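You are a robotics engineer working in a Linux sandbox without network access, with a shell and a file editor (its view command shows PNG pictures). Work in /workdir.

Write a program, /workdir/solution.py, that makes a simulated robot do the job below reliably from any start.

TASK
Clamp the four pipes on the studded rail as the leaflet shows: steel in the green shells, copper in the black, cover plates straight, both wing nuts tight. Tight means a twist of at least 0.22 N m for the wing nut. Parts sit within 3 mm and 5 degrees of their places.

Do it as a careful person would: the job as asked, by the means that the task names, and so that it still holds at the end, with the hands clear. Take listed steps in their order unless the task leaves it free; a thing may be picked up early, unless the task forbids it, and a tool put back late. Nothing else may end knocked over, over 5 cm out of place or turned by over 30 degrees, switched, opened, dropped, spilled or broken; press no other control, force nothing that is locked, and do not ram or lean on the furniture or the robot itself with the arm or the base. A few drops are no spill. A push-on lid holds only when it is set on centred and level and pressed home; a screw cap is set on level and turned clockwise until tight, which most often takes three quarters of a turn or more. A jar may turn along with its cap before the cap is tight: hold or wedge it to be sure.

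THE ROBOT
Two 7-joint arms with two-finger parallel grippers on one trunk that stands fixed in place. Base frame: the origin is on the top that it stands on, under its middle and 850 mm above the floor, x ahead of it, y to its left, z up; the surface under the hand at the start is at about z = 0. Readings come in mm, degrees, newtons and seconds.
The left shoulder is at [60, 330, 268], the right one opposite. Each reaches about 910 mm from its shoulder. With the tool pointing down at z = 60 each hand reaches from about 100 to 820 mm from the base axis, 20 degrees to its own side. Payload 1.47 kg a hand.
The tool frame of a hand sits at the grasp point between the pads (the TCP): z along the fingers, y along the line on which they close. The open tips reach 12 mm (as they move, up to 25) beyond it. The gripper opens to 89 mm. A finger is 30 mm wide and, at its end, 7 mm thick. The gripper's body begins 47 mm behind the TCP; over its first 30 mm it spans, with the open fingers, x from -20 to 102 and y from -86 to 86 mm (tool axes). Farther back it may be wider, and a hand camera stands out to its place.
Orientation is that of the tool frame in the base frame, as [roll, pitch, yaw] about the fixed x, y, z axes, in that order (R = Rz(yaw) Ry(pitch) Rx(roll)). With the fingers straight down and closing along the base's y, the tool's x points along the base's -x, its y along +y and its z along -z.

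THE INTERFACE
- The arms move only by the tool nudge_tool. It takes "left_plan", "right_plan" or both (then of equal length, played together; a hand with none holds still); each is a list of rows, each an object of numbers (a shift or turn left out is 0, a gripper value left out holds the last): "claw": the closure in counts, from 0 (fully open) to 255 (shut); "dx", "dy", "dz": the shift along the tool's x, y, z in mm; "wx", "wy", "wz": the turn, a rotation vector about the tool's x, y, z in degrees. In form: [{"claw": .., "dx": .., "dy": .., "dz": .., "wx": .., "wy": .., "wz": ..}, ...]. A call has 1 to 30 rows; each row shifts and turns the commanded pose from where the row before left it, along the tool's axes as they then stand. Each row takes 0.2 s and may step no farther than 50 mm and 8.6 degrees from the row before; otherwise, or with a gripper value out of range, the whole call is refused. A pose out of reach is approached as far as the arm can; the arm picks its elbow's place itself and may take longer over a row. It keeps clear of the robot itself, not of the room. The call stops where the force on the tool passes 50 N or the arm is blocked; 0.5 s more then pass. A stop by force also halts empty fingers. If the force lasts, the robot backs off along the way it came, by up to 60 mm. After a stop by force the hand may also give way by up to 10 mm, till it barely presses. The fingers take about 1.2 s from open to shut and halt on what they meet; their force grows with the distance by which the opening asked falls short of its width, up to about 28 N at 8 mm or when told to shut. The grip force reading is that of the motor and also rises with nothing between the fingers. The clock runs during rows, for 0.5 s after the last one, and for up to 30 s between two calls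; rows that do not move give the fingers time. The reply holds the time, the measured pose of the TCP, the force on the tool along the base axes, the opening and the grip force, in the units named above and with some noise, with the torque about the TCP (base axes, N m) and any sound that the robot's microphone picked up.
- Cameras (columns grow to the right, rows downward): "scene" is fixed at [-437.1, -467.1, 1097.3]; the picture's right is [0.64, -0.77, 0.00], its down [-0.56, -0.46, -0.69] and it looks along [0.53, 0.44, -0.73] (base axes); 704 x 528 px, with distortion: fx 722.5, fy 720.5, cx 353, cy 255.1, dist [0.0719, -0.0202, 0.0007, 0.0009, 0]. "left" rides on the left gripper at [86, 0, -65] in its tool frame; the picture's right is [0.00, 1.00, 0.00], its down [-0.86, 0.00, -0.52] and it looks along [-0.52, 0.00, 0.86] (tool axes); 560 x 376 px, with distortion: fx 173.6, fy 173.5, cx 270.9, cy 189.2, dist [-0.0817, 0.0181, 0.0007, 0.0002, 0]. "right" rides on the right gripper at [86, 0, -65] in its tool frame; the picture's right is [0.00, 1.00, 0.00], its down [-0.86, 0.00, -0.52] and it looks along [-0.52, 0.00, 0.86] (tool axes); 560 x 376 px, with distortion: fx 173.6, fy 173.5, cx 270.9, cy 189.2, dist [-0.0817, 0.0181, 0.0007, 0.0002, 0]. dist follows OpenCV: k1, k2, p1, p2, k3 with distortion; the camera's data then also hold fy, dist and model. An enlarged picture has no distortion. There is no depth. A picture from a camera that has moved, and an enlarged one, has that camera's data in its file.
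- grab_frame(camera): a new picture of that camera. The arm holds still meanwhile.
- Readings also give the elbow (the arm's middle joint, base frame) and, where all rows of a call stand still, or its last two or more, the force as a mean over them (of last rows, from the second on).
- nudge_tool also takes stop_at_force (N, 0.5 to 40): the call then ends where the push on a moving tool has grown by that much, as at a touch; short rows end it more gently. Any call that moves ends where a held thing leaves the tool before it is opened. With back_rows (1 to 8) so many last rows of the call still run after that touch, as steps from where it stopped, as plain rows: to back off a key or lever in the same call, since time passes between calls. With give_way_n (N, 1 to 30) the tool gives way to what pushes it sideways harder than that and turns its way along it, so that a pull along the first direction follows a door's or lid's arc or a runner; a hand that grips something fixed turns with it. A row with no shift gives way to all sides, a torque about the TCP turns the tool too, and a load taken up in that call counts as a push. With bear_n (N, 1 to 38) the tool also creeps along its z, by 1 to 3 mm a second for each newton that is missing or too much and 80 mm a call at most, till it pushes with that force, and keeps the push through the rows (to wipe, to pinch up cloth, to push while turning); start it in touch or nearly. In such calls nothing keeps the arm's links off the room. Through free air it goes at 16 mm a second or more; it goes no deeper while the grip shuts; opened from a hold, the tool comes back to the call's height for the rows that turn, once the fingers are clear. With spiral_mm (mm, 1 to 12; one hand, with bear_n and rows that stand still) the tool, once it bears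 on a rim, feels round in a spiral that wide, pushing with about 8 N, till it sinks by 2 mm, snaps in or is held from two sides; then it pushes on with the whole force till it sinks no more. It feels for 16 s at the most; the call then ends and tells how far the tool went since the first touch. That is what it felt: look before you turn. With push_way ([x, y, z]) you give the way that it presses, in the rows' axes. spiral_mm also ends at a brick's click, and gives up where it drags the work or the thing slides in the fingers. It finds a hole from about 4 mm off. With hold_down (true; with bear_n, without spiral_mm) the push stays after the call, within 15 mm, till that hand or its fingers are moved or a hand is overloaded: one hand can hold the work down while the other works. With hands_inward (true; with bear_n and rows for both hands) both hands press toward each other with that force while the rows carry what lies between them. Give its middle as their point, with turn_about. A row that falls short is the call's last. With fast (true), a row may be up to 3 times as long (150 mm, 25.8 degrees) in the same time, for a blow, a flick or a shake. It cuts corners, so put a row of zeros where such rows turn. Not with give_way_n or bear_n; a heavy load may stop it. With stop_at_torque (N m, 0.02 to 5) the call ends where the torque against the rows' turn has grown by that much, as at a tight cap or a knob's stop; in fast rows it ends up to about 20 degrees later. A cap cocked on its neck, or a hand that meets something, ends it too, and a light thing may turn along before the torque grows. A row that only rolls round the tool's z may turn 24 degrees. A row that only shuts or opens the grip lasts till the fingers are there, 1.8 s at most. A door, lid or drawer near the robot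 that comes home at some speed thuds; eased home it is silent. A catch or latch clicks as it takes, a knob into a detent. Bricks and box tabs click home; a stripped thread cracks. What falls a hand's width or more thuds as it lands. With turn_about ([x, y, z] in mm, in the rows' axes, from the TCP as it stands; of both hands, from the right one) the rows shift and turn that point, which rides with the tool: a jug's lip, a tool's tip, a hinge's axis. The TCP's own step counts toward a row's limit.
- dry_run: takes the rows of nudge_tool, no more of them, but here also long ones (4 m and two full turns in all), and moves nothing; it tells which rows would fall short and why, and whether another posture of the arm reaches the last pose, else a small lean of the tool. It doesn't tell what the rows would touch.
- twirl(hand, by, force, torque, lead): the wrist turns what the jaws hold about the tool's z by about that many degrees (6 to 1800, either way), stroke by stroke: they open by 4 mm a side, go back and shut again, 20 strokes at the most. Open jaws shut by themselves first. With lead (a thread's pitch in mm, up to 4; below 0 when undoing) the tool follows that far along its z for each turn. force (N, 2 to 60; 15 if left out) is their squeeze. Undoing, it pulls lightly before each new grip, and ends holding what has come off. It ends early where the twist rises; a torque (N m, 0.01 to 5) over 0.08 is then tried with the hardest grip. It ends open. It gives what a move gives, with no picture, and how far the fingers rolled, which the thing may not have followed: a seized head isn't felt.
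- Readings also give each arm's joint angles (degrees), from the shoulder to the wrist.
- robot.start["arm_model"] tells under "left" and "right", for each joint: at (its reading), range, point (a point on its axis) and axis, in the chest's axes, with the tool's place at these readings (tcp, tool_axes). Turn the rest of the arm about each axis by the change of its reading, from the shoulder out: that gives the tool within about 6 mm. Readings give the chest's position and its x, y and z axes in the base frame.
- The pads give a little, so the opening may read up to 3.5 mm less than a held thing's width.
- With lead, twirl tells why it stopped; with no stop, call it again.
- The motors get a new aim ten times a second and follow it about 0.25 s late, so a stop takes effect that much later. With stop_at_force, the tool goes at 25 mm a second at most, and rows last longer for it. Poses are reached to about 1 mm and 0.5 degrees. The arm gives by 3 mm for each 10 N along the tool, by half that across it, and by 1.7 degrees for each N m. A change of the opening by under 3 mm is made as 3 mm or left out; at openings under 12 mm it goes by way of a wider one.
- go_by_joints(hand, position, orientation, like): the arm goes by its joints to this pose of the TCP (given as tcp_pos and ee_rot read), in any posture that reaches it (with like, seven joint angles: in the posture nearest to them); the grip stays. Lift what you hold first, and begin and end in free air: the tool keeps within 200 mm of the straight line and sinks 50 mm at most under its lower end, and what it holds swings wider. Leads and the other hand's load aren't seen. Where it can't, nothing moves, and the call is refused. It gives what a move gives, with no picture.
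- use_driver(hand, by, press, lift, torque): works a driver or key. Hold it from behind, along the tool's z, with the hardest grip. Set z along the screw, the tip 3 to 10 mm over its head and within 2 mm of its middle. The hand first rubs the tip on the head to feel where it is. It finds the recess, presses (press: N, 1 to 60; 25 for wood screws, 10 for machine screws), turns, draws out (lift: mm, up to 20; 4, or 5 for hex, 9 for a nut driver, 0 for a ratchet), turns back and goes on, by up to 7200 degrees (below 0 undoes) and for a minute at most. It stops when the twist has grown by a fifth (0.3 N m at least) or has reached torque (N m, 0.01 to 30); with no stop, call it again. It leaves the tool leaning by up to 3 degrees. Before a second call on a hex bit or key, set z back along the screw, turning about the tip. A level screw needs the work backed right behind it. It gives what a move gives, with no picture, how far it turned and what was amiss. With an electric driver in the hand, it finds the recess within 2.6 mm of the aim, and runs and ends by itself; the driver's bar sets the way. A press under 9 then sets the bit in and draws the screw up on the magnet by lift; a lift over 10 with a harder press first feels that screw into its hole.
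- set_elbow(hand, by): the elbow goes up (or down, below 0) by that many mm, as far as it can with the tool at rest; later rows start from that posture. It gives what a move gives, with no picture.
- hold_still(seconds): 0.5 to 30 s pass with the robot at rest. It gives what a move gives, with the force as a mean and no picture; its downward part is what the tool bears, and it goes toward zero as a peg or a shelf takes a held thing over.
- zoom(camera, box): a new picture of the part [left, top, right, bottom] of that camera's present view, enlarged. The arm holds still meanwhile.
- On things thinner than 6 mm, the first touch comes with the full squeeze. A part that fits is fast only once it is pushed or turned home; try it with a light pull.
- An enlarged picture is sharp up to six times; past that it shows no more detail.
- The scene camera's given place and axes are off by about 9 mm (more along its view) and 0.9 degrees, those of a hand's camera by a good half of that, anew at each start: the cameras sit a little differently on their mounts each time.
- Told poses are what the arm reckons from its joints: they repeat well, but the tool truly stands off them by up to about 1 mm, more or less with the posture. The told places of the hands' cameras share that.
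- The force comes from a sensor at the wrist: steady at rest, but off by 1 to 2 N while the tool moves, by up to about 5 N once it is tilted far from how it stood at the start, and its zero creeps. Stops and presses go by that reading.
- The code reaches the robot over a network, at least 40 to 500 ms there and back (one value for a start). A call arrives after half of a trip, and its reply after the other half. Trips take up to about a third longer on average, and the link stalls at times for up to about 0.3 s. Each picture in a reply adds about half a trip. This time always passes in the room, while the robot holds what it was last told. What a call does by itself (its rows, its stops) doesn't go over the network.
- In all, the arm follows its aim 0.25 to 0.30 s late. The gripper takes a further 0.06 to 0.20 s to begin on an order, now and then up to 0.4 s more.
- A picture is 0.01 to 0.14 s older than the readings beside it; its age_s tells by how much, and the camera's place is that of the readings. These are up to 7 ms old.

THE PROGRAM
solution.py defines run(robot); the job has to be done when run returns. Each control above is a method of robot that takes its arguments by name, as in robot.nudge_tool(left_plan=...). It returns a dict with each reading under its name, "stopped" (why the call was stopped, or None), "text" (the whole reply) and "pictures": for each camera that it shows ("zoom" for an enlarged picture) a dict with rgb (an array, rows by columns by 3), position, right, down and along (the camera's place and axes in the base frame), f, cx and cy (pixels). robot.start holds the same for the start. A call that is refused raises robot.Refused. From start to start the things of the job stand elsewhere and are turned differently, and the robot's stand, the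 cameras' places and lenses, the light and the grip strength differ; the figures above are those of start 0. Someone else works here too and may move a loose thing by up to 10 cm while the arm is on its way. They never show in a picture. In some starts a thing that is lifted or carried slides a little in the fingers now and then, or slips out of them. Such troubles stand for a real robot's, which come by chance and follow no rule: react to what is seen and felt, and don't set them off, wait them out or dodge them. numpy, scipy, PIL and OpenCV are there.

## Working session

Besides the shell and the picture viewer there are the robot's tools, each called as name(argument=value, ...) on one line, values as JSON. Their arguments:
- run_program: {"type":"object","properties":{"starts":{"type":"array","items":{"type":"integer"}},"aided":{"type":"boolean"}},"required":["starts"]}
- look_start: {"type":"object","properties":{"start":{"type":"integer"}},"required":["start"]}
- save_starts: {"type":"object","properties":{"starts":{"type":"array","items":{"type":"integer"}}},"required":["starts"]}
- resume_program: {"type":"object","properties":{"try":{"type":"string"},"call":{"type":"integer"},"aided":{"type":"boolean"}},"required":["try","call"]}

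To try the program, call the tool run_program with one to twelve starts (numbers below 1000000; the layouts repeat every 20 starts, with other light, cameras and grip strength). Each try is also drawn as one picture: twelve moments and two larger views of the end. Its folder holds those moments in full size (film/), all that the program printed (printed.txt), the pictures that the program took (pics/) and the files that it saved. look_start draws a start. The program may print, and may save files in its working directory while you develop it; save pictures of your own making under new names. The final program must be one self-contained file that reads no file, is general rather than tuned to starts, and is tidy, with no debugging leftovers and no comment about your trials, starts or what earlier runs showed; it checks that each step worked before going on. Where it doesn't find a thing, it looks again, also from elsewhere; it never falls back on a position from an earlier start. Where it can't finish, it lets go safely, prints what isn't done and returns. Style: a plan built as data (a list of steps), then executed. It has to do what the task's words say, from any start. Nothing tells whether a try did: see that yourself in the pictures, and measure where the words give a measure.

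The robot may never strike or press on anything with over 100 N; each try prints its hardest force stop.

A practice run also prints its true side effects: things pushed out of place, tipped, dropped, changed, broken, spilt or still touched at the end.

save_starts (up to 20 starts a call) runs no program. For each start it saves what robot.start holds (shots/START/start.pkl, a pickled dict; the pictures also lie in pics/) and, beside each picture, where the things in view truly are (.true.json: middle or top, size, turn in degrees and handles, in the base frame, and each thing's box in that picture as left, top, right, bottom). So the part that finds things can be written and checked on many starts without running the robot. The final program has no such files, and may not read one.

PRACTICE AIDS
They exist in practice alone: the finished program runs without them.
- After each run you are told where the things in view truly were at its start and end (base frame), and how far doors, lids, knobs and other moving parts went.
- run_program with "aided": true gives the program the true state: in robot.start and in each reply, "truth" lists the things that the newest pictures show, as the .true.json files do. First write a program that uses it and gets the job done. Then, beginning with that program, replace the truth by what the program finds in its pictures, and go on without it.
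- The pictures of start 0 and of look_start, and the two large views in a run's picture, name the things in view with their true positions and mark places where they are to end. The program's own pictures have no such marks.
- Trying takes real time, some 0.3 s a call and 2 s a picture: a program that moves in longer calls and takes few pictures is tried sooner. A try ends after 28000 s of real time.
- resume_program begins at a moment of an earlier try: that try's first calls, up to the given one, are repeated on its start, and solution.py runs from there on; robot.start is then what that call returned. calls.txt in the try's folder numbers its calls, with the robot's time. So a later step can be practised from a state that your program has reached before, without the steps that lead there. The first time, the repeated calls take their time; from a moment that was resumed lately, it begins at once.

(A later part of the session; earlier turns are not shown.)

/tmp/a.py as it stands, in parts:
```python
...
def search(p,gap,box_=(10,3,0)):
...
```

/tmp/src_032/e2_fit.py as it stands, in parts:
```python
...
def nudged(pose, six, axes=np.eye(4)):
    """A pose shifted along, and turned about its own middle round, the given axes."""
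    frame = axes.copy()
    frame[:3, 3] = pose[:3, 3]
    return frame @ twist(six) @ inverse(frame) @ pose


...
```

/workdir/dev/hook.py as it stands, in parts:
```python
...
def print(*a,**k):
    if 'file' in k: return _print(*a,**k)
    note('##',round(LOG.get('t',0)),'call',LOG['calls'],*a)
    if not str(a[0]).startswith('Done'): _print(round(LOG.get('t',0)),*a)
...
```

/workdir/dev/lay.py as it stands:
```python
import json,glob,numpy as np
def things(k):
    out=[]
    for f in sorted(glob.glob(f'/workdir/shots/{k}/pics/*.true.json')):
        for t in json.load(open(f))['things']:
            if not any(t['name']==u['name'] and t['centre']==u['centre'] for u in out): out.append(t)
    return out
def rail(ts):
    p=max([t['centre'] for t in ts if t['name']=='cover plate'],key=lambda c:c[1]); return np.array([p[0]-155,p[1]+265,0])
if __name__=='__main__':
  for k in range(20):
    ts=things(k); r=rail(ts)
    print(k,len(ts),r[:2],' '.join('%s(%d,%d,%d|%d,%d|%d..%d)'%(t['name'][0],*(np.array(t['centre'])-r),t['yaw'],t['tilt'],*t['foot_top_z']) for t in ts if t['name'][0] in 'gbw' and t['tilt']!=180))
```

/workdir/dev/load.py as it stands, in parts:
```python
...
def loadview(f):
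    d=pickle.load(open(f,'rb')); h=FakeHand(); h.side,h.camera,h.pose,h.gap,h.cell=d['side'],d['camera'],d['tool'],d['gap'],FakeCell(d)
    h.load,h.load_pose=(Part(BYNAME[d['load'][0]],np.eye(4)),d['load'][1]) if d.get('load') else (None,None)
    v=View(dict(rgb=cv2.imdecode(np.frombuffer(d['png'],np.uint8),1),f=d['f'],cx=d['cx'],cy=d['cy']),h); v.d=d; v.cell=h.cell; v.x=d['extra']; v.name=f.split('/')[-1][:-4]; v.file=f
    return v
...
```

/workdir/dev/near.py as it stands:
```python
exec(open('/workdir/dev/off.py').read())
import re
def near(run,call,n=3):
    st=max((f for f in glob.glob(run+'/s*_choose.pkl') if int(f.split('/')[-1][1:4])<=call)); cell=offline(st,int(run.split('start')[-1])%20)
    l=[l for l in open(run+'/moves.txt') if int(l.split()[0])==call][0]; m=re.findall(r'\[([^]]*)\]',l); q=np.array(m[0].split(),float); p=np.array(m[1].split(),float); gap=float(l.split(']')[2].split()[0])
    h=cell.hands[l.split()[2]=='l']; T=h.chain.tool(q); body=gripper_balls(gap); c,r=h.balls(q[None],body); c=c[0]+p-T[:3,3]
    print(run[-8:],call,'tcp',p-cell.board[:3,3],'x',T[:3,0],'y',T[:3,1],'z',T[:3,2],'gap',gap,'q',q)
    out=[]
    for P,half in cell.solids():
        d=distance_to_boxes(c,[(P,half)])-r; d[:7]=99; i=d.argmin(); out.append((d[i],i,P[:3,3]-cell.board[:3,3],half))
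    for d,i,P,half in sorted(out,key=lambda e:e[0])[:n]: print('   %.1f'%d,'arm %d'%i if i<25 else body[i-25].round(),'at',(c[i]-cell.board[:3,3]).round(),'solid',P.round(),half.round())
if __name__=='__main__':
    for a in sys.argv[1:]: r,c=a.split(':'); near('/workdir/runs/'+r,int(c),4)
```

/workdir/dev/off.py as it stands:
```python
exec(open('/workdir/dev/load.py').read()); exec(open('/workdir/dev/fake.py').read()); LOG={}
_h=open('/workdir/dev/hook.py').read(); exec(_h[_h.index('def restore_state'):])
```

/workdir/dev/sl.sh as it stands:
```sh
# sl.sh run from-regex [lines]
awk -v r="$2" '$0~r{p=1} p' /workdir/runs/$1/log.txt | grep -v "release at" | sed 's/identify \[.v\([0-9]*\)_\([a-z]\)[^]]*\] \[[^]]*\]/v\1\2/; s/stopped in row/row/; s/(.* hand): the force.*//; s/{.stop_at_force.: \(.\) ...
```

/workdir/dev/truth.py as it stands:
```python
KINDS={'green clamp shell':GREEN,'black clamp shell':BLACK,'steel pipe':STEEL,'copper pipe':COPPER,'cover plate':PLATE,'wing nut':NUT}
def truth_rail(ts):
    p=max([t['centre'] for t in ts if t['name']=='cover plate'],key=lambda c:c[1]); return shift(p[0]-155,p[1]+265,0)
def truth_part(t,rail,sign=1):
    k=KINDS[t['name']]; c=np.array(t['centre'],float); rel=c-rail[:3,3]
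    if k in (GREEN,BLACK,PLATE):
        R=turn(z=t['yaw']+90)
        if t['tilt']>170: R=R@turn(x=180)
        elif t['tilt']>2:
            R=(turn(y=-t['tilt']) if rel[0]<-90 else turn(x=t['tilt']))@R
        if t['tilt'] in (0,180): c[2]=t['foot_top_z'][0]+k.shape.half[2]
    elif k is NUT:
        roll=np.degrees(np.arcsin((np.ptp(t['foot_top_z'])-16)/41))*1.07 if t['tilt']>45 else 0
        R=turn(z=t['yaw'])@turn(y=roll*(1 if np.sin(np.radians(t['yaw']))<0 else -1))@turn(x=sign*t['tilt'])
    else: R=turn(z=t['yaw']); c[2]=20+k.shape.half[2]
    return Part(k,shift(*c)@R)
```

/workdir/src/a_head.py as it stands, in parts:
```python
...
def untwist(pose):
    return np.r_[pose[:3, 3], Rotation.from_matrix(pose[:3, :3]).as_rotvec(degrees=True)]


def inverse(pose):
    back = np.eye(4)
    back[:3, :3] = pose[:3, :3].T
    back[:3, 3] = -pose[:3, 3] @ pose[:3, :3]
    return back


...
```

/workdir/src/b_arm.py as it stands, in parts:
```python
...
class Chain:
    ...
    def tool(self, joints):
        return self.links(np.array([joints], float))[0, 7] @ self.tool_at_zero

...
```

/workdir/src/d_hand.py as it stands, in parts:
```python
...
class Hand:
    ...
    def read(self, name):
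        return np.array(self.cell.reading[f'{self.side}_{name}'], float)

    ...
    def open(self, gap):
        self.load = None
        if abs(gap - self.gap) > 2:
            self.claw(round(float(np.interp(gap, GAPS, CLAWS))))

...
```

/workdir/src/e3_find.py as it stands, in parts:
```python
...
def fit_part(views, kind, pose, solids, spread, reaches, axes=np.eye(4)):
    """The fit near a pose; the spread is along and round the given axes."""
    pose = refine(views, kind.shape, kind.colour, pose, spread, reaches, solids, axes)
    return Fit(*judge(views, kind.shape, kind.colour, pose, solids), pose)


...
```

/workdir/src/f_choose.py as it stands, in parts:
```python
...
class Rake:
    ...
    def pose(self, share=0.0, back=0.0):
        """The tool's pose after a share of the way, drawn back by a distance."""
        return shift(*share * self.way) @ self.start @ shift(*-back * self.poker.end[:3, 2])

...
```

```bash
cd /workdir && cat > /tmp/slides.py <<'EOF'
import glob,re,numpy as np
n=0
for f in sorted(glob.glob('runs/03[2-8]_*/log.txt')):
    take=None;hs=[]
    for l in open(f):
        if l.startswith(' take'): take=l.strip(); hs=[]
        if l.startswith('  in hand') and 'err' in l and take and 'pipe' not in take:
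            m=[np.array(x.split(),float) for x in re.findall(r'\[([^]]*)\]',l)]
            hs.append(m)
            if len(hs)==2:
                n+=1
                a,b=hs; dr=b[0]-a[0]; dp=b[1]-a[1]; ez=b[2][2]-a[2][2]
                if np.abs(dr).max()>2.5 or np.abs(dp).max()>1.3 or abs(ez)>1.5:
                    t=take.split(); w=re.search(r'(FINAL|stage) w \S+ o \S+ at \[[^]]*\]',take).group(0)
                    print(f.split('/')[1],t[1],t[2],re.sub(' +',' ',w),'drot',dr.round(1),'dpos',dp.round(1),'err',b[2])
print(n)
EOF
python3 /tmp/slides.py | sed 's/  */ /g; s/\[ /[/g'
```

```text
032_start120 47 green FINAL w 82.0 o 89 at [0. -1.5 5.5] drot [0. 6.1 -0.2] dpos [0.7 0.1 2.7] err [0.1 0.9 3.1]
032_start122 459 wing stage w 10.5 o 18 at [0. 3.1 -5.2] drot [0.1 1.3 -0.2] dpos [2.3 0.2 0.3] err [-2.1 0.1 0.3]
032_start124 65 green FINAL w 82.0 o 89 at [0. -1.5 2.6] drot [-0.1 -4.1 0.1] dpos [0.7 0.1 0.8] err [0. -0.1 3.4]
032_start127 264 black FINAL w 68.0 o 84 at [0. 0. 2.] drot [-0.1 0.5 0. ] dpos [0. 0. -0.2] err [0.2 0.2 -1.5]
032_start127 282 black FINAL w 68.0 o 84 at [0. 0. 2.] drot [0. 0.6 -0.3] dpos [-0.1 0. 2.5] err [-0.3 -0.4 1.8]
032_start127 355 wing FINAL w 3.8 o 20 at [0. 0. 0.8] drot [0. -0.7 0.1] dpos [0.4 0.1 0.7] err [-0.3 -0.1 1.5]
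032_start127 496 wing stage w 40.8 o 57 at [-0. -7.3 11.5] drot [0. 7.8 0. ] dpos [1.9 -0.2 -0.2] err [1.8 -1.6 -0.4]
037_start129 158 black FINAL w 68.0 o 84 at [0. 10.7 1.3] drot [-0.3 -14.8 0. ] dpos [-2.3 0.1 2.6] err [-0. 1.2 2.7]
037_start130 310 wing stage w 10.5 o 26 at [0. 4.8 -5.2] drot [0.1 -2.4 0.1] dpos [1.5 0.2 -0.8] err [-0.9 -0.6 0.1]
037_start131 75 green FINAL w 30.0 o 46 at [0. 0. 2.1] drot [0. 0.1 0. ] dpos [-0.1 0. 1.5] err [0.8 0.6 1.5]
037_start131 574 wing FINAL w 3.8 o 20 at [0. 0. 0.8] drot [0. -4.3 -0.1] dpos [0.4 0.1 0.5] err [0.1 -0.4 2.9]
037_start132 170 green FINAL w 30.0 o 46 at [-0. 0. 0.2] drot [0. -1.8 0.1] dpos [-0.1 0. 3.8] err [-1.2 0.2 3.8]
037_start132 188 black FINAL w 30.0 o 46 at [0. 0. -2.] drot [0. -5.1 -0.2] dpos [-0.3 0. 2.2] err [-0.4 0.8 4.1]
037_start132 556 wing stage w 40.8 o 57 at [0. 3.7 -7. ] drot [0. -3.6 0.1] dpos [0.3 0.1 -0.3] err [0.7 -0.6 0.1]
037_start133 203 black FINAL w 30.0 o 46 at [0. 0. -2.] drot [0. 0.1 0. ] dpos [0. 0. 0.] err [-0.2 -0.9 -1.4]
037_start134 349 wing stage w 40.8 o 57 at [0. 3.7 -7. ] drot [0. -3.4 0. ] dpos [0.3 -0.1 -0.3] err [0.1 0.6 -0.5]
037_start135 384 wing stage w 10.5 o 26 at [0. 3.1 -5.2] drot [0. -4.2 -0.5] dpos [1.1 0.1 1.1] err [-0.4 -0.7 -0.5]
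038_start136 357 black FINAL w 30.0 o 46 at [0. 0. -2.] drot [0.1 -2.8 -0.2] dpos [0.4 0.1 3. ] err [-0.4 0.6 4.5]
038_start136 424 black FINAL w 68.0 o 84 at [0. 0. 2.] drot [0. 0.8 0. ] dpos [0.2 0. 2.7] err [-0.6 0.1 2.8]
038_start136 458 cover FINAL w 66.0 o 82 at [0. 0. 0.2] drot [0. 3.8 0. ] dpos [0.3 -0.1 0.9] err [-0.4 -0.3 1.5]
038_start137 181 black FINAL w 30.0 o 38 at [0. 0. -2.] drot [0. 3.6 -0.3] dpos [-0.2 -0. 0.1] err [-0.1 -0.3 0.1]
038_start137 305 wing stage w 10.5 o 26 at [7.9 10.3 -5.2] drot [0. 7. -0.5] dpos [-0.3 0. -1.2] err [1.1 -0.3 -0.7]
038_start139 254 black FINAL w 30.0 o 38 at [-17.3 0. 9.9] drot [-0.2 -2.3 0.4] dpos [-1.2 0. 1.4] err [0.1 -0.1 2.3]
038_start139 374 black FINAL w 68.0 o 84 at [0. 0. 2.] drot [0.1 1.6 -0.1] dpos [0.3 -0. 3.1] err [0.4 0.2 3.1]
038_start140 338 wing stage w 10.5 o 26 at [8. 3.1 -5.2] drot [0. -0.7 0. ] dpos [-3. 0. -1.6] err [2.9 4.3 -1.9]
038_start140 404 wing FINAL w 3.8 o 20 at [0. 0. 0.8] drot [0.1 0.3 -0.2] dpos [1.5 0.1 1.3] err [0.2 -0.2 2.5]
038_start143 188 black FINAL w 30.0 o 38 at [-0.1 0. 0.5] drot [0.1 -1.5 0.2] dpos [-1.2 -0.1 -0.3] err [0.1 -0.7 4.8]
038_start144 397 wing stage w 40.8 o 57 at [-0. -7.3 11.5] drot [-0. 4. 0.2] dpos [0.1 0. 0.3] err [0.9 -0.1 -1.3]
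038_start144 533 wing FINAL w 3.8 o 20 at [0. 0. 0.8] drot [0. -0.8 0.2] dpos [1. 0. 1.] err [-0.7 -0.5 1.5]
038_start145 184 black FINAL w 30.0 o 38 at [-0.1 0. 0.5] drot [0.2 2.7 -0.1] dpos [1.1 0. 1.4] err [1.7 0.6 3.3]
038_start145 350 wing FINAL w 3.8 o 20 at [0. 0. 0.8] drot [0. -1.2 0.4] dpos [0.1 -0.1 0.2] err [-0.2 0.4 4.9]
336
```

```bash
cd /workdir && bash dev/sl.sh 038_start143 "Done: green shell, grooves down, on the right" 62; echo; grep -n "needs another\|no free way" -B3 runs/038_start144/log.txt | sed 's/  */ /g; s/\[ /[/g' | cut -c1-190
```

```text
## 332 call 182 Done: green shell, grooves down, on the right stud
 take 182 black shell [248.6 -268.2 19.2] right FINAL w 30.0 o 38 at [0 0 -2.] lean 0 -> 0 goal [0 62.5 159.2] tip 0
 v057r -> [250.9 -268.1 19.2] yaw 77.1 up [0 0 1.] q 0.68 err [-0.3 -0.9 0.2] (yaw -13.0 tilt 0)
 move 187 f5 [0.6 0.2 -14.9] turn 0 gap 38 F [-0.9 0.1 1.5] 2.0s row 6 
## 346 call 188 black shell, grooves up, on the left stud: the fingers did not get hold of the black shell
 take 188 black shell [250.9 -268.1 19.2] right FINAL w 30.0 o 38 at [-0.1 0 0.5] lean 15 -> 15 goal [0 62.5 159.2] tip 0
 v058r -> [251.1 -267.2 19.2] yaw 77.0 up [0 -0 1.] q 0.73 err [-0.1 0.1 0.2] (yaw -13.0 tilt 0)
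 gap 30.0 force [-0.4 0.1 1.8] [-0.1 0 0.6 0 -0 0 ]
 in hand 59 [0 -0.4 0.1] [-0.3 0 0.7] gap 30.0 err [-0.3 0.1 0.2] (yaw -13.0 tilt 0)
 in hand 60 [0.1 -1.9 0.3] [-1.5 -0.1 0.4] gap 30.0 err [0.1 -0.7 4.8] (yaw 90.0 tilt 8)
 move 201 {'bear_n': 4} [-1.1 -0.4 -7.4] turn 0 gap 30 F [-1.9 0.5 0.9] 3.4s 
 move 204 {'bear_n': 4} [-0.9 0 -10.2] turn 0 gap 30 F [-1.3 1.1 1.3] 3.4s 
 move 205 {'bear_n': 4} [0.4 0.1 -2.5] turn 0 gap 30 F [-1 0.5 3.4] 6.8s 
 move 206 {'bear_n': 4} [0 0 -2.5] turn 0 gap 30 F [-0.8 0.7 3.1] 6.4s 
 move 207 {'bear_n': 4} [0 0 -2.8] turn 0 gap 30 F [-1.4 0.5 4.2] 6.0s 
## 398 call 207 black shell, grooves up, on the left stud: the black shell did not come to its seat
 in hand 61 [0 1.3 0.2] [1.3 -0.1 0.2] gap 30.0 err [0.3 1.8 5.1] (yaw -13.0 tilt 10)
 move 215 f3 [-0.3 -0.1 -2.2] turn 0 gap 30 F [-0.5 0.3 1.3] 1.4s row 3 
 v062r -> [251 -268.2 19.2] yaw 77.1 up [0 -0 1.] q 0.73 err [-0.2 0.1 0.2] (yaw -13.0 tilt 0)
 rail ['v063_viewrail-r', 'v064_viewrail-r', 'v065_viewrail-r', 'v066_viewrail-r'] [234.9 149.1 -0.7] 0.3 q 0.47
 rail ['v063_viewrail-r', 'v064_viewrail-r', 'v065_viewrail-r', 'v066_viewrail-r'] [234.8 149.1 -0.7] 0.2 q 0.46
 take 231 black shell [251 -268.2 19.2] right FINAL w 30.0 o 38 at [-0.1 0 0.5] lean 15 -> 15 goal [-0.2 62.3 159.2] tip 0
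 v067r -> [251.6 -267.8 19.2] yaw 77.0 up [0 -0 1.] q 0.74 err [0.3 0.4 0.2] (yaw -13.0 tilt 0)
 move 238 f5 [0.9 5.7 -22.7] turn 0 gap 38 F [-0.9 0.3 0.6] 2.3s row 8 
## 454 call 239 black shell, grooves up, on the left stud: the fingers did not get hold of the black shell
 take 239 black shell [251.6 -267.8 19.2] right FINAL w 30.0 o 38 at [-0.1 0 0.5] lean 15 -> 15 goal [-0.2 62.3 159.2] tip 0
 v068r -> [250.7 -268.7 19.2] yaw 77.1 up [0 0 1.] q 0.69 err [-0.5 -0.5 0.2] (yaw -13.0 tilt 0)
 gap 30.0 force [-0.3 0.3 0.9] [-0.2 0 0 0 -0.1 0 ]
 in hand 69 [0.1 -0.1 -0 ] [-0.1 0 0.5] gap 30.0 err [-0.2 -0.5 0.2] (yaw -13.0 tilt 0)
 in hand 70 [0.1 -0.3 -0 ] [-0.3 0 0.7] gap 30.0 err [-0.1 -0.3 0.2] (yaw -90.0 tilt 1)
 move 253 {'bear_n': 4} [0.4 0.5 -18.6] turn 0 gap 30 F [0.1 0.1 0.4] 3.4s 
 move 254 {'bear_n': 4} [-0.4 0 -29.8] turn 0 gap 30 F [-0.2 -0.4 4.1] 5.6s 
 on rail v071_measuremounted-r-black [0.1 0.4 -0 -0 -0 0.1] q 0.63 err [0.4 0 0.2] (yaw -90.0 tilt 0)
 rail ['v071_measuremounted-r-black'] [235.1 149.7 -0 ] -0.1 q 0.38
## 490 call 258 Done: black shell, grooves up, on the left stud
 take 258 black shell [55.7 -179.1 19.2] right FINAL w 30.0 o 46 at [0 0 -2.] lean 0 -> 0 goal [0.3 -62.7 159.2] tip 0
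 v072r -> [56.6 -179.9 19.2] yaw 0.1 up [-0 -0 1.] q 0.62 err [0.3 -0.7 0.2] (yaw -90.0 tilt 0)
 gap 30.0 force [-0.4 0.4 0.6] [-0.7 0 -0.3 0 -0.1 0 ]
 in hand 73 [0 -0.4 0.1] [-0.1 0 0.4] gap 30.0 err [0.3 -0.7 0.2] (yaw -90.0 tilt 0)
 move 268 {} [-47.8 16.6 77.6] turn 45 gap 0 F [-0.2 1.2 2 ] 2.6s stopped (right hand): the held thing left the tool; the commanded pose
## 511 call 268 black shell, grooves up, on the right stud: the black shell slipped out of the fingers
 v075e -> [33.3 -156.8 19.2] yaw 150.2 up [0 -0 1.] q 0.68 err [1.1 -0.5 0.2] (yaw -120.0 tilt 0)
 take 271 black shell [33.3 -156.8 19.2] left FINAL w 68.0 o 84 at [0 10.7 1.3] lean 15 -> 15 goal [0.3 -62.7 159.2] tip 0
 v076r -> [32.3 -155.7 19.2] yaw 150.3 up [0 0 1.] q 0.74 err [0.1 0.5 0.2] (yaw -120.0 tilt 0)
 gap 68.0 force [-0.3 0.1 0.4] [-0.3 0 -0.4 0 0.2 0 ]
 in hand 77 [-0 0.1 -0.1] [-0.1 0 0.1] gap 68.0 err [-0.5 -0.2 0.2] (yaw -120.0 tilt 0)
 in hand 78 [-0 -0.1 -0.2] [-0.3 -0 0.3] gap 68.0 err [-0.4 0.7 0.1] (yaw -90.0 tilt 0)
 move 286 {'bear_n': 4} [-0.1 0.4 -20.5] turn 0 gap 68 F [-0.3 0.1 -0.2] 3.4s 
 move 287 {'bear_n': 4} [0.3 -0.3 -25.4] turn -0 gap 68 F [-0.3 0.5 3.4] 5.4s 
 on rail v079_measuremounted-l-black [0.2 -0.4 -0 0 -0 0.3] q 0.66 err [-0 -0.1 0.2] (yaw -90.0 tilt 0)
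 rail ['v079_measuremounted-l-black'] [234.5 150.4 -0 ] 0.4 q 0.36
## 551 call 291 Done: black shell, grooves up, on the right stud
 take 291 copper pipe [54.6 355.3 29 ] left FINAL w 18.0 o 34 at [0 0 -5.8] lean 0 -> 0 goal [20 -0.1 166.4] tip 0
 v080r -> [54.2 354.6 29 ] yaw 0.3 up [0 0 1.] q 0.66 err [-1 -0.1 0 ] (yaw 0.0 tilt 0)
 gap 17.6 force [-0.5 0.1 0.1] [0.4 0 0 0 -0.2 0 ]
 in hand 80 [0 0 0.] [0 0 0.] gap 17.6 err [-1 0.1 0 ] (yaw 0.0 tilt 0)
 in hand 80 [0 0 0.] [0 0 0.] gap 17.6 err [0.1 1.4 -0.1] (yaw -90.0 tilt 0)
 move 303 {'bear_n': 6} [0.8 -0.4 -12.2] turn -0 gap 18 F [-1 -0.2 3.3] 3.4s 
 on rail v081_measuremounted-l-copper [0.8 -1.1 0 0 0 0.7] q 1.30 err [-0.8 -0.3 0.4] (yaw -89.0 tilt 1)
 rail ['v081_measuremounted-l-copper'] [235.2 149.9 -0 ] 0.6 q 0.32
## 579 call 306 Done: far copper pipe
 take 306 copper pipe [54.3 405 29 ] left FINAL w 18.0 o 34 at [0 0 -5.8] lean 0 -> 0 goal [-20 -0.2 166.4] tip 0

38-## 109 call 77 Done: green shell, grooves up, on the left stud
39- take 77 green shell [-128.9 -143. 9. ] right FINAL w 82.0 o 89 at [0. 10.7 1.5] lean 30 -> 30 goal [0.1 -62.5 125. ] tip 0
40- identify ['v040_remeasure-r-green'] [-129. -143. 9.] -> [-126. -142.8 13.6] yaw 91.3 up [-0.02 -0.23 0.97] q 0.43 err [2.3 0.9 4.6] (yaw -1.0 tilt 0)
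41:## 115 call 81 green shell, grooves up, on the right stud: the green shell needs another grip
42- take 82 green shell [-126. -142.8 13.6] right FINAL w 82.0 o 89 at [0. -1.5 2.6] lean 16 -> 30 goal [0.1 -62.5 125. ] tip 0
43- identify ['v041_remeasure-r-green'] [-126. -143. 14.] -> [-128.5 -143.7 9. ] yaw 88.7 up [-0. -0. 1.] q 0.65 err [-0.1 0.1 -0. ] (yaw -1.0 tilt 0)
44:## 119 call 84 green shell, grooves up, on the right stud: the green shell needs another grip
--
81- identify ['v050_remeasure-l-green'] [-44. -390. 21.] -> [-44.9 -391.3 21. ] yaw -0.4 up [-0. 0. -1.] q 0.95 err [-0.5 -0.5 0. ] (yaw -90.0 tilt 180)
82- gap 30.0 force [0. -0.1 -0.2] [-0.5 0. -0.5 0. -0.2 0. ]
83- in hand 51 [-0.1 -0. 0.2] [0.4 0. -0.5] gap 30.0 err [-0.5 -0.1 0. ] (yaw -90.0 tilt 180)
84:## 247 call 157 green shell, grooves down, on the left stud: the left arm finds no free way
--
90- identify ['v054_remeasure-l-green'] [-45. -391. 21.] -> [-44. -391.7 21. ] yaw -0.7 up [0. 0. -1.] q 0.95 err [0.4 -0.9 0. ] (yaw -90.0 tilt 180)
91- gap 30.0 force [-0.1 -0.2 0. ] [0.1 0. -0.9 0. -0. 0. ]
92- in hand 55 [0. 0.2 0.1] [0.2 -0.1 -0.5] gap 30.0 err [0.4 -0.3 -0. ] (yaw -91.0 tilt 180)
93:## 275 call 175 green shell, grooves down, on the left stud: the left arm finds no free way
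--
119-## 355 call 220 Done: green shell, grooves down, on the right stud
120- take 220 black shell [56.9 -320.1 19.2] right FINAL w 30.0 o 46 at [0. 0. -2.] lean 0 -> 0 goal [-0.1 62.5 159.2] tip 0
121- identify ['v066_remeasure-r-black'] [57. -320. 19.] -> [56.6 -320. 19.2] yaw -0.0 up [-0. 0. -1.] q 0.80 err [-0. 0.7 0.2] (yaw -90.0 tilt 180)
122:## 364 call 224 black shell, grooves up, on the left stud: the black shell needs another grip
```

```bash
cd /workdir && python3 dev/near.py 038_start143:187 038_start143:238 037_start134:348 2>&1 | sed 's/  */ /g; s/\[ /[/g' | cut -c1-200; awk '$1>=185 && $1<=193 || $1>=236 && $1<=244' runs/038_start143/moves.txt | cut -c1-260;  awk '$1>=346 && $1<=349' runs/037_start134/moves.txt | cut -c1-260
```

```text
start143 187 tcp [251.63 -268.74 56.6 ] x [0.2 0.98 0. ] y [0.98 -0.2 0.01] z [0.01 -0. -1. ] gap 37.5 q [38. 17. -11. 127. 5. 36. -55.]
 -0.9 [0. 45. -39. 20.] at [295. -278. 96.] solid [382. -0. 51.] [68. 900. 50.]
 5.8 [-16. -19. 24. 0.] at [230. -280. 32.] solid [249. -268. 19.] [34. 15. 7.]
 14.4 arm 22 at [249. -269. 334.] solid [177. -0. 201.] [151. 212. 8.]
 18.2 [96. -6. -79. 15.] at [264. -173. 136.] solid [222. -0. 171.] [52. 140. 109.]
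start143 238 tcp [249.53 -275.74 50.1 ] x [-0.23 -0.94 -0.26] y [-0.97 0.24 0. ] z [0.06 0.25 -0.97] gap 37.5 q [31. 14. -8. 135. 33. 26. 98.]
 3.5 [0. -45. -39. 20.] at [291. -296. 87.] solid [382. -0. 51.] [68. 900. 50.]
 3.6 [13. 22. 21. 3.] at [226. -277. 27.] solid [251. -268. 19.] [34. 15. 7.]
 10.7 [16. -25. 24. 0.] at [272. -290. 23.] solid [90. -4. 6.] [195. 421. 6.]
 22.7 [16. -25. 24. 0.] at [272. -290. 23.] solid [265. -149. -50.] [1500. 2000. 50.]
start134 348 tcp [245.1 -324.12 51.3 ] x [-0.23 -0.97 -0. ] y [-0.97 0.23 -0. ] z [0. 0. -1.] gap 48.5 q [37. 20. -5. 123. 3. 37. 133.]
 1.0 [0. -50. -40. 20.] at [294. -336. 91.] solid [382. 1. 50.] [68. 900. 50.]
 7.3 [-16. -24. 23. 0.] at [272. -314. 29.] solid [247. -315. 20.] [20. 2. 9.]
 15.8 [-16. -24. 23. 0.] at [272. -314. 29.] solid [249. -309. 20.] [8. 8. 5.]
 16.4 [16. 31. 23. 0.] at [212. -332. 28.] solid [90. -4. 6.] [195. 421. 6.]
186 343 r nudge stop_a [ 38.  15. -12. 127.   5.  38. -54.] [ 485.8 -119.7   71.5] 37.5 [-0.3  0.2  1. ] 0.0 
187 345 r nudge stop_a [ 38.  17. -11. 127.   5.  36. -55.] [ 486.4 -119.5   56.6] 37.5 [-0.9  0.1  1.5] -0.03 stopped in row 6 (right hand): the force on the tool changed by as much as was asked; the commanded pose now lies on the row's line, as far along as 
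188 346 r nudge [ 38.  11. -12. 125.   3.  44. -53.] [ 485.3 -118.4  106.7] 37.5 [-0.1  0.2  0.7] 0.0 
189 351 r go_by [ 36.   5. -16. 136.  26.  34. 103.] [ 479.9 -141.9  106.9] 37.5 [-0.3  0.2  0.9] -0.02 
191 354 r nudge stop_a [ 36.  11. -13. 135.  31.  29.  99.] [ 482.9 -132.2   72.2] 37.5 [-0.4  0.2  1.1] -0.02 
192 356 r nudge stop_a [ 35.  16. -11. 134.  36.  25.  95.] [ 483.9 -124.5   42.9] 37.5 [-0.9  0.1  0.9] -0.03 
193 358 r nudge [ 35.  16. -11. 134.  36.  26.  95.] [ 484.2 -124.5   44.2] 30.0 [-0.4  0.1  1.8] -0.03 
237 450 r nudge stop_a [ 32.  10.  -9. 135.  30.  29. 100.] [ 483.4 -132.2   72.8] 37.5 [-0.3  0.2  0.8] -0.02 
238 452 r nudge stop_a [ 31.  14.  -8. 135.  33.  26.  98.] [ 484.3 -126.5   50.1] 37.5 [-0.9  0.3  0.6] -0.03 stopped in row 8 (right hand): the force on the tool changed by as much as was asked; the commanded pose now lies on the row's line, as far along as 
239 454 r nudge [ 32.   5. -11. 136.  25.  33. 104.] [ 481.2 -141.5  107. ] 37.5 [-0.5  0.2  0.7] -0.03 
240 459 r go_by [ 20.   5.   0. 136.  23.  33. -75.] [ 481.2 -141.3  106.7] 37.5 [-0.2  0.3  0.6] -0.02 
242 462 r nudge stop_a [ 21.  10.   2. 136.  26.  28. -78.] [ 482.3 -133.1   72.1] 37.5 [-0.3  0.3  0.9] -0.03 
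243 464 r nudge stop_a [ 20.  15.   3. 135.  29.  23. -80.] [ 484.3 -125.6   43.7] 37.5 [-0.1  0.3  0.9] -0.02 
244 466 r nudge [ 20.  15.   3. 135.  29.  23. -80.] [ 484.3 -125.7   43.7] 30.0 [-0.3  0.3  0.9] -0.03 
347 588 r nudge stop_a [ 37.  18.  -5. 123.   3.  39. 133.] [479.8 -74.1  66.2] 48.5 [-0.2 -0.1 -0.8] 0.0 
348 590 r nudge stop_a [ 37.  20.  -5. 123.   3.  37. 133.] [479.4 -74.   51.3] 48.5 [-0.5 -0.4  0. ] -0.04 stopped in row 6 (right hand): the force on the tool changed by as much as was asked; the commanded pose now lies on the row's line, as far along as t
349 591 r nudge [ 37.  14.  -6. 122.   2.  44. 133.] [480.1 -73.9 102.1] 48.5 [-0.2 -0.4 -0.9] -0.01 
```

```bash
cd /workdir && grep -h " take .*FINAL" runs/03[78]_*/log.txt | python3 -c "
import sys,re,collections,numpy as np
C=collections.Counter()
for l in sys.stdin:
    k=l.split()[2]
    if k not in('green','black','cover'): continue
    w=re.search(r' w (\S+)',l).group(1); at=np.array(re.search(r'at \[([^]]*)\]',l).group(1).split(),float); tip=int(l.split()[-1]); lean=re.search(r'-> (\d+) goal',l).group(1)
    h={'green':9,'black':7.25,'cover':2.5}[k]
    d=h-at[2] if tip<90 else h+at[2]
    C[k,tip,w,lean,round(d,1)]+=1
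for k in sorted(C): print(k,C[k])
"; grep -c "" /dev/null; echo corrections; for f in runs/03[2-8]_*/log.txt; do awk -v f=$f '/on rail.*measuremounted/{n++} /^## /{if(n>1)print f,$0,n; n=0}' $f; done | cut -c1-150
```

```text
('black', 0, '30.0', '0', np.float64(9.2)) 23
('black', 0, '30.0', '15', np.float64(6.6)) 1
('black', 0, '30.0', '15', np.float64(6.8)) 6
('black', 0, '30.0', '30', np.float64(-2.7)) 2
('black', 0, '30.0', '30', np.float64(4.2)) 1
('black', 0, '68.0', '0', np.float64(9.2)) 2
('black', 0, '68.0', '15', np.float64(5.8)) 2
('black', 0, '68.0', '15', np.float64(6.0)) 2
('black', 180, '68.0', '0', np.float64(9.2)) 36
('cover', 0, '30.0', '0', np.float64(4.9)) 12
('cover', 0, '66.0', '0', np.float64(4.9)) 5
('cover', 0, '66.0', '10', np.float64(2.3)) 16
('green', 0, '30.0', '0', np.float64(5.5)) 3
('green', 0, '30.0', '0', np.float64(6.9)) 19
('green', 0, '30.0', '15', np.float64(4.4)) 1
('green', 0, '30.0', '15', np.float64(6.7)) 5
('green', 0, '30.0', '15', np.float64(6.8)) 1
('green', 0, '30.0', '15', np.float64(7.0)) 1
('green', 0, '82.0', '15', np.float64(3.5)) 4
('green', 0, '82.0', '30', np.float64(3.2)) 1
('green', 0, '82.0', '30', np.float64(6.4)) 2
('green', 0, '82.0', '30', np.float64(7.5)) 1
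('green', 180, '30.0', '0', np.float64(6.8)) 1
('green', 180, '30.0', '0', np.float64(9.2)) 32
('green', 180, '30.0', '15', np.float64(5.2)) 1
('green', 180, '82.0', '0', np.float64(9.2)) 1
0
corrections
runs/032_start123/log.txt ## 216 call 132 Done: far steel pipe 2
runs/032_start123/log.txt ## 272 call 165 Done: near steel pipe 2
runs/032_start127/log.txt ## 213 call 137 Done: far steel pipe 2
runs/032_start127/log.txt ## 254 call 161 Done: near steel pipe 2
runs/037_start131/log.txt ## 224 call 152 Done: far steel pipe 2
runs/037_start132/log.txt ## 292 call 139 Done: far steel pipe 2
runs/038_start139/log.txt ## 237 call 162 Done: far steel pipe 2
runs/038_start140/log.txt ## 381 call 236 Done: far copper pipe 2
runs/038_start145/log.txt ## 195 call 126 Done: far steel pipe 2
runs/038_start145/log.txt ## 234 call 151 Done: near steel pipe 2
```

```bash
cd /workdir && cat > /tmp/ih.py <<'EOF'
exec(open('/workdir/dev/load.py').read())
def things_of(t): return t['things'] if isinstance(t,dict) else t
def old(v,kind,pose):
    return fit_part([v],kind,pose,[],[3,0.3,2,0.5,5,1],[4,3,2,1.2,0.8,0.6],v.tool)
def new(v,kind,pose):
    fits=[fit_part([v],kind,nudged(pose,[0,0,z,0,p,0],v.tool),[],[3,0.3,2,0.5,5,1],[3,2,1.2,0.8,0.6],v.tool) for z,p in ((0,0),(3.5,0),(3.5,7),(3.5,-7))]
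    return max(fits,key=lambda f:f.evidence),fits
E=[]
for run in sorted(glob.glob('/workdir/runs/03[78]_*'))[int(sys.argv[1])::2]:
    for f in sorted(glob.glob(run+'/v*seeninhand*.pkl')):
        v=loadview(f); h=v.hand; kind=h.load.kind; pose=v.tool@h.load_pose
        ts=[t for t in things_of(v.d['truth'] or []) if t['name'].split()[0]==kind.name.split()[0]]
        if not ts: continue
        c=np.array(min(ts,key=lambda t:np.linalg.norm(np.array(t['centre'])-pose[:3,3]))['centre'],float)
        e=lambda P:(P[:3,3]-c)@v.tool[:3,:3]
        a=old(v,kind,pose); b,fs=new(v,kind,pose)
        E.append([np.linalg.norm(e(P)[[0,2]]) for P in(pose,a.pose,b.pose)])
        if max(E[-1])>2.2:
            r=lambda P:round(untwist(inverse(v.tool)@P@inverse(pose)@v.tool)[4],1)
            print(run[-3:],v.name[:4],kind.name[:5],'none',e(pose).round(1),'old',e(a.pose).round(1),r(a.pose),'q%.2f'%a.quality,'new',e(b.pose).round(1),r(b.pose),'q%.2f'%b.quality,flush=True)
E=np.array(E); print(len(E),E.mean(0),(E>2).sum(0))
EOF
(python3 /tmp/ih.py 0 > /tmp/ih0.txt & python3 /tmp/ih.py 1 > /tmp/ih1.txt; wait); cat /tmp/ih0.txt /tmp/ih1.txt | sed 's/  */ /g; s/\[ /[/g'
```

```text
128 v099 wing none [0. 0.5 0.6] old [-0.6 0.6 0.6] -1.1 q0.30 new [-1. 0.5 3.5] 5.5 q0.34
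132 v056 green none [-1.2 -0.2 -3.8] old [-0.8 -0.2 0.1] -1.7 q0.83 new [-0.8 -0.2 0.1] -1.7 q0.83
132 v060 black none [-0.5 -0.8 -4.1] old [-0.5 -0.7 -1.9] -5.7 q0.54 new [0.2 -0.7 -0.4] -1.3 q0.57
132 v104 wing none [-0.9 -0.5 0. ] old [-0.7 -0.5 -0.1] 1.3 q0.21 new [-2. -0.5 1.9] 4.4 q0.23
132 v105 wing none [-0.9 1.1 0.7] old [-0.6 1.1 0.4] 1.4 q0.20 new [-2.9 1.1 3.3] 4.5 q0.25
132 v115 wing none [0.5 -0.5 -0.5] old [1.5 -0.3 -2.1] 2.1 q0.15 new [1.5 -0.3 -2.1] 1.8 q0.18
132 v116 wing none [-0.6 -0.6 -0.3] old [0.7 -0.4 -2.2] -1.5 q-0.13 new [0.7 -0.4 -2.2] -1.5 q-0.13
132 v119 wing none [0.1 0.2 0.5] old [0.1 0.2 0.5] 1.9 q0.54 new [-0.8 0.2 3.4] 6.7 q0.56
134 v098 wing none [-0. 0. -0.4] old [-0.3 0. -0.6] 1.1 q0.30 new [-1.4 0. 2.6] 6.4 q0.32
134 v108 wing none [-0.8 0.2 0.6] old [-1.1 0.1 0.8] 1.2 q0.28 new [-2. 0.2 3.4] 6.0 q0.28
136 v088 black none [-0.4 -0.6 -4.5] old [-0.4 -0.5 -1.4] -3.0 q0.54 new [-0.4 -0.5 0.1] -0.4 q0.62
136 v100 black none [0.1 -0.6 -2.9] old [-0.6 -0.6 0.2] 0.6 q0.76 new [-0.7 -0.6 0.3] 0.4 q0.76
138 v109 wing none [-0.5 -0.8 0.5] old [-1.2 -0.8 -0.1] -0.6 q0.48 new [-1.3 -0.8 3.4] 7.8 q0.54
140 v090 wing none [5.4 -0.5 2. ] old [5. -0.4 2.2] 2.4 q-0.16 new [3.5 -0.5 4.9] 9.7 q-0.03
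140 v091 wing none [5.1 -1. 1.9] old [1.9 -0.9 0.5] 1.7 q-0.00 new [2.6 -1. 4.2] 8.5 q-0.16
140 v107 wing none [-0.2 0.2 -2.4] old [1.1 0.1 -1.3] 1.4 q0.67 new [-0.5 0. 0.6] 1.5 q0.69
144 v043 green none [-0.1 -0.2 -0. ] old [0.4 -0.3 -0. ] 0.3 q-0.66 new [0.1 -0.3 3.5] -7.1 q-0.64
144 v106 wing none [-0.3 -0.8 0.5] old [-0.4 -0.8 0.5] 1.4 q0.45 new [-1.3 -0.8 3.6] 6.2 q0.49
232 [0.8 0.89 1.03] [7 3 17]
129 v055 black none [1.8 -0. -2.4] old [-1.3 0.1 0.9] -14.2 q0.58 new [-1.3 0.1 0.9] -14.2 q0.58
129 v071 black none [-0.9 0.5 0.6] old [-1.7 0.6 1.4] 0.4 q0.78 new [-1.7 0.5 1.5] 0.4 q0.78
129 v082 wing none [0.8 -0.7 -0. ] old [1.5 -0.8 -0.2] 0.7 q0.25 new [-0.3 -0.8 2.3] 4.5 q0.28
129 v101 wing none [-0.3 -0.6 0.6] old [-0.3 -0.6 0.3] 2.1 q0.59 new [-1.6 -0.7 3.4] 7.0 q0.61
131 v100 wing none [-0.6 0.9 0.4] old [-1.6 1.1 0.9] 2.3 q0.56 new [-2.7 1.1 2.6] 1.9 q0.58
131 v133 wing none [-0.4 0.1 -3. ] old [-0. 0.2 -2.9] -2.3 q0.35 new [-1. 0.1 -0.1] 1.9 q0.50
133 v080 cover none [-1.1 -0. 0. ] old [-2.2 -0. 0.7] 0.8 q0.46 new [-2.2 -0. 0.7] 0.8 q0.46
133 v091 wing none [-0.8 -0. 0.6] old [-0.8 -0. 0.7] 1.5 q0.53 new [-2.8 0. 3.1] 3.5 q0.53
133 v092 wing none [-0.1 -0.4 -0.1] old [-0.1 -0.3 -0. ] 1.6 q0.60 new [-1.7 -0.3 2.7] 4.6 q0.64
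133 v095 wing none [-0.2 1.4 -0.2] old [-0.4 1.2 -0.2] 2.6 q0.76 new [-2.5 1.3 2.8] 1.0 q0.77
133 v102 wing none [-0.6 -0.3 0.5] old [-0.5 -0.3 0.7] 2.1 q0.56 new [-1.9 -0.2 3.4] 5.4 q0.59
133 v103 wing none [0.1 -0.4 0.6] old [0.3 -0.3 0.5] 2.0 q0.54 new [-0.9 -0.3 3.1] 5.2 q0.62
135 v096 wing none [0.2 0.8 0.5] old [0.9 0.7 0.6] -0.9 q0.01 new [-0.8 0.5 2.4] -2.9 q0.08
137 v056 black none [0.3 -0.1 -0.3] old [0.2 -0.1 -0.3] -0.0 q-0.62 new [-0. -0.1 3.1] 6.8 q-0.62
137 v084 wing none [1.3 1.2 0.8] old [0.9 1. 1.2] -4.6 q0.14 new [-0.2 1.1 4.1] 8.1 q0.33
137 v096 wing none [-0.4 -0.1 0.6] old [-0.5 -0. 0.4] 2.1 q0.48 new [-1.2 -0. 3.5] 7.7 q0.51
137 v108 wing none [-0.3 -0.9 -0.2] old [-0.5 -1. 0.2] 1.5 q0.45 new [-1.5 -0.9 2.7] 5.3 q0.53
139 v074 black none [1.1 -0.1 -2. ] old [-0.3 -0.5 0.3] -2.2 q0.60 new [-0.4 -0.5 0.6] -3.7 q0.61
139 v096 black none [0.3 0.4 -3.1] old [-0.2 0.4 1. ] 1.3 q0.71 new [-0.2 0.4 1. ] 1.3 q0.71
143 v042 green none [-3.1 -0.4 0.4] old [-1.1 -0.4 0.1] 0.9 q0.66 new [-1.1 -0.4 0.2] 0.8 q0.66
143 v043 green none [-2.3 -0.2 0.1] old [-0.7 -0.2 0.2] 0.7 q0.64 new [-0.7 -0.2 0.3] 0.6 q0.64
143 v060 black none [-1.2 0.7 -4.7] old [-2.6 0.6 -4.3] -1.9 q0.25 new [-0.2 0.8 0.1] 7.3 q0.55
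143 v061 black none [-3. 0.1 -4.5] old [-1.6 -0. -4.3] 1.3 q0.09 new [-1.4 0.2 -1.4] 5.7 q0.19
143 v097 cover none [-0.8 -0.7 0.5] old [-1.8 -0.7 1.6] -0.4 q0.58 new [-1.8 -0.7 1.6] -0.4 q0.58
145 v061 black none [-2.5 0.6 -2.8] old [-1.7 0.6 -1.4] 2.7 q0.37 new [-1.4 0.5 -0.1] 5.1 q0.59
145 v092 wing none [-0.6 0.2 0.6] old [-0.3 0.3 0.9] 2.1 q0.38 new [-2.1 0.3 3.1] 1.3 q0.38
145 v093 wing none [-0.2 -0.4 -4.9] old [0.2 -0.4 -4.4] 0.9 q0.28 new [0.5 -0.4 -0.6] 1.9 q0.63
145 v094 wing none [-0.5 0.8 -3.3] old [-2.6 0.9 -3.6] 0.8 q0.20 new [0.3 0.9 0.8] 2.1 q0.63
145 v102 wing none [-0.5 -1. 0. ] old [-0.2 -0.9 0.1] 1.7 q0.39 new [-1.3 -0.9 2.6] 5.4 q0.40
145 v104 wing none [-0.3 0.3 -0.3] old [-1.4 0.3 0.9] -1.6 q0.67 new [-2.2 0.2 1.8] -2.0 q0.65
145 v105 wing none [-0.2 -0.4 -0.8] old [-1.5 -0.4 0.4] -3.8 q0.80 new [-2.3 -0.4 1.1] -5.0 q0.77
145 v108 wing none [-1.5 -0.3 0.6] old [-1.4 -0.2 0.3] -1.1 q0.40 new [-2.8 -0.2 3. ] 0.9 q0.42
145 v109 wing none [0.2 -0.7 -0.3] old [0.6 -0.8 -0.1] 1.4 q0.42 new [-1.1 -0.7 2. ] 2.3 q0.54
250 [0.75 1.01 1.16] [12 12 28]
```

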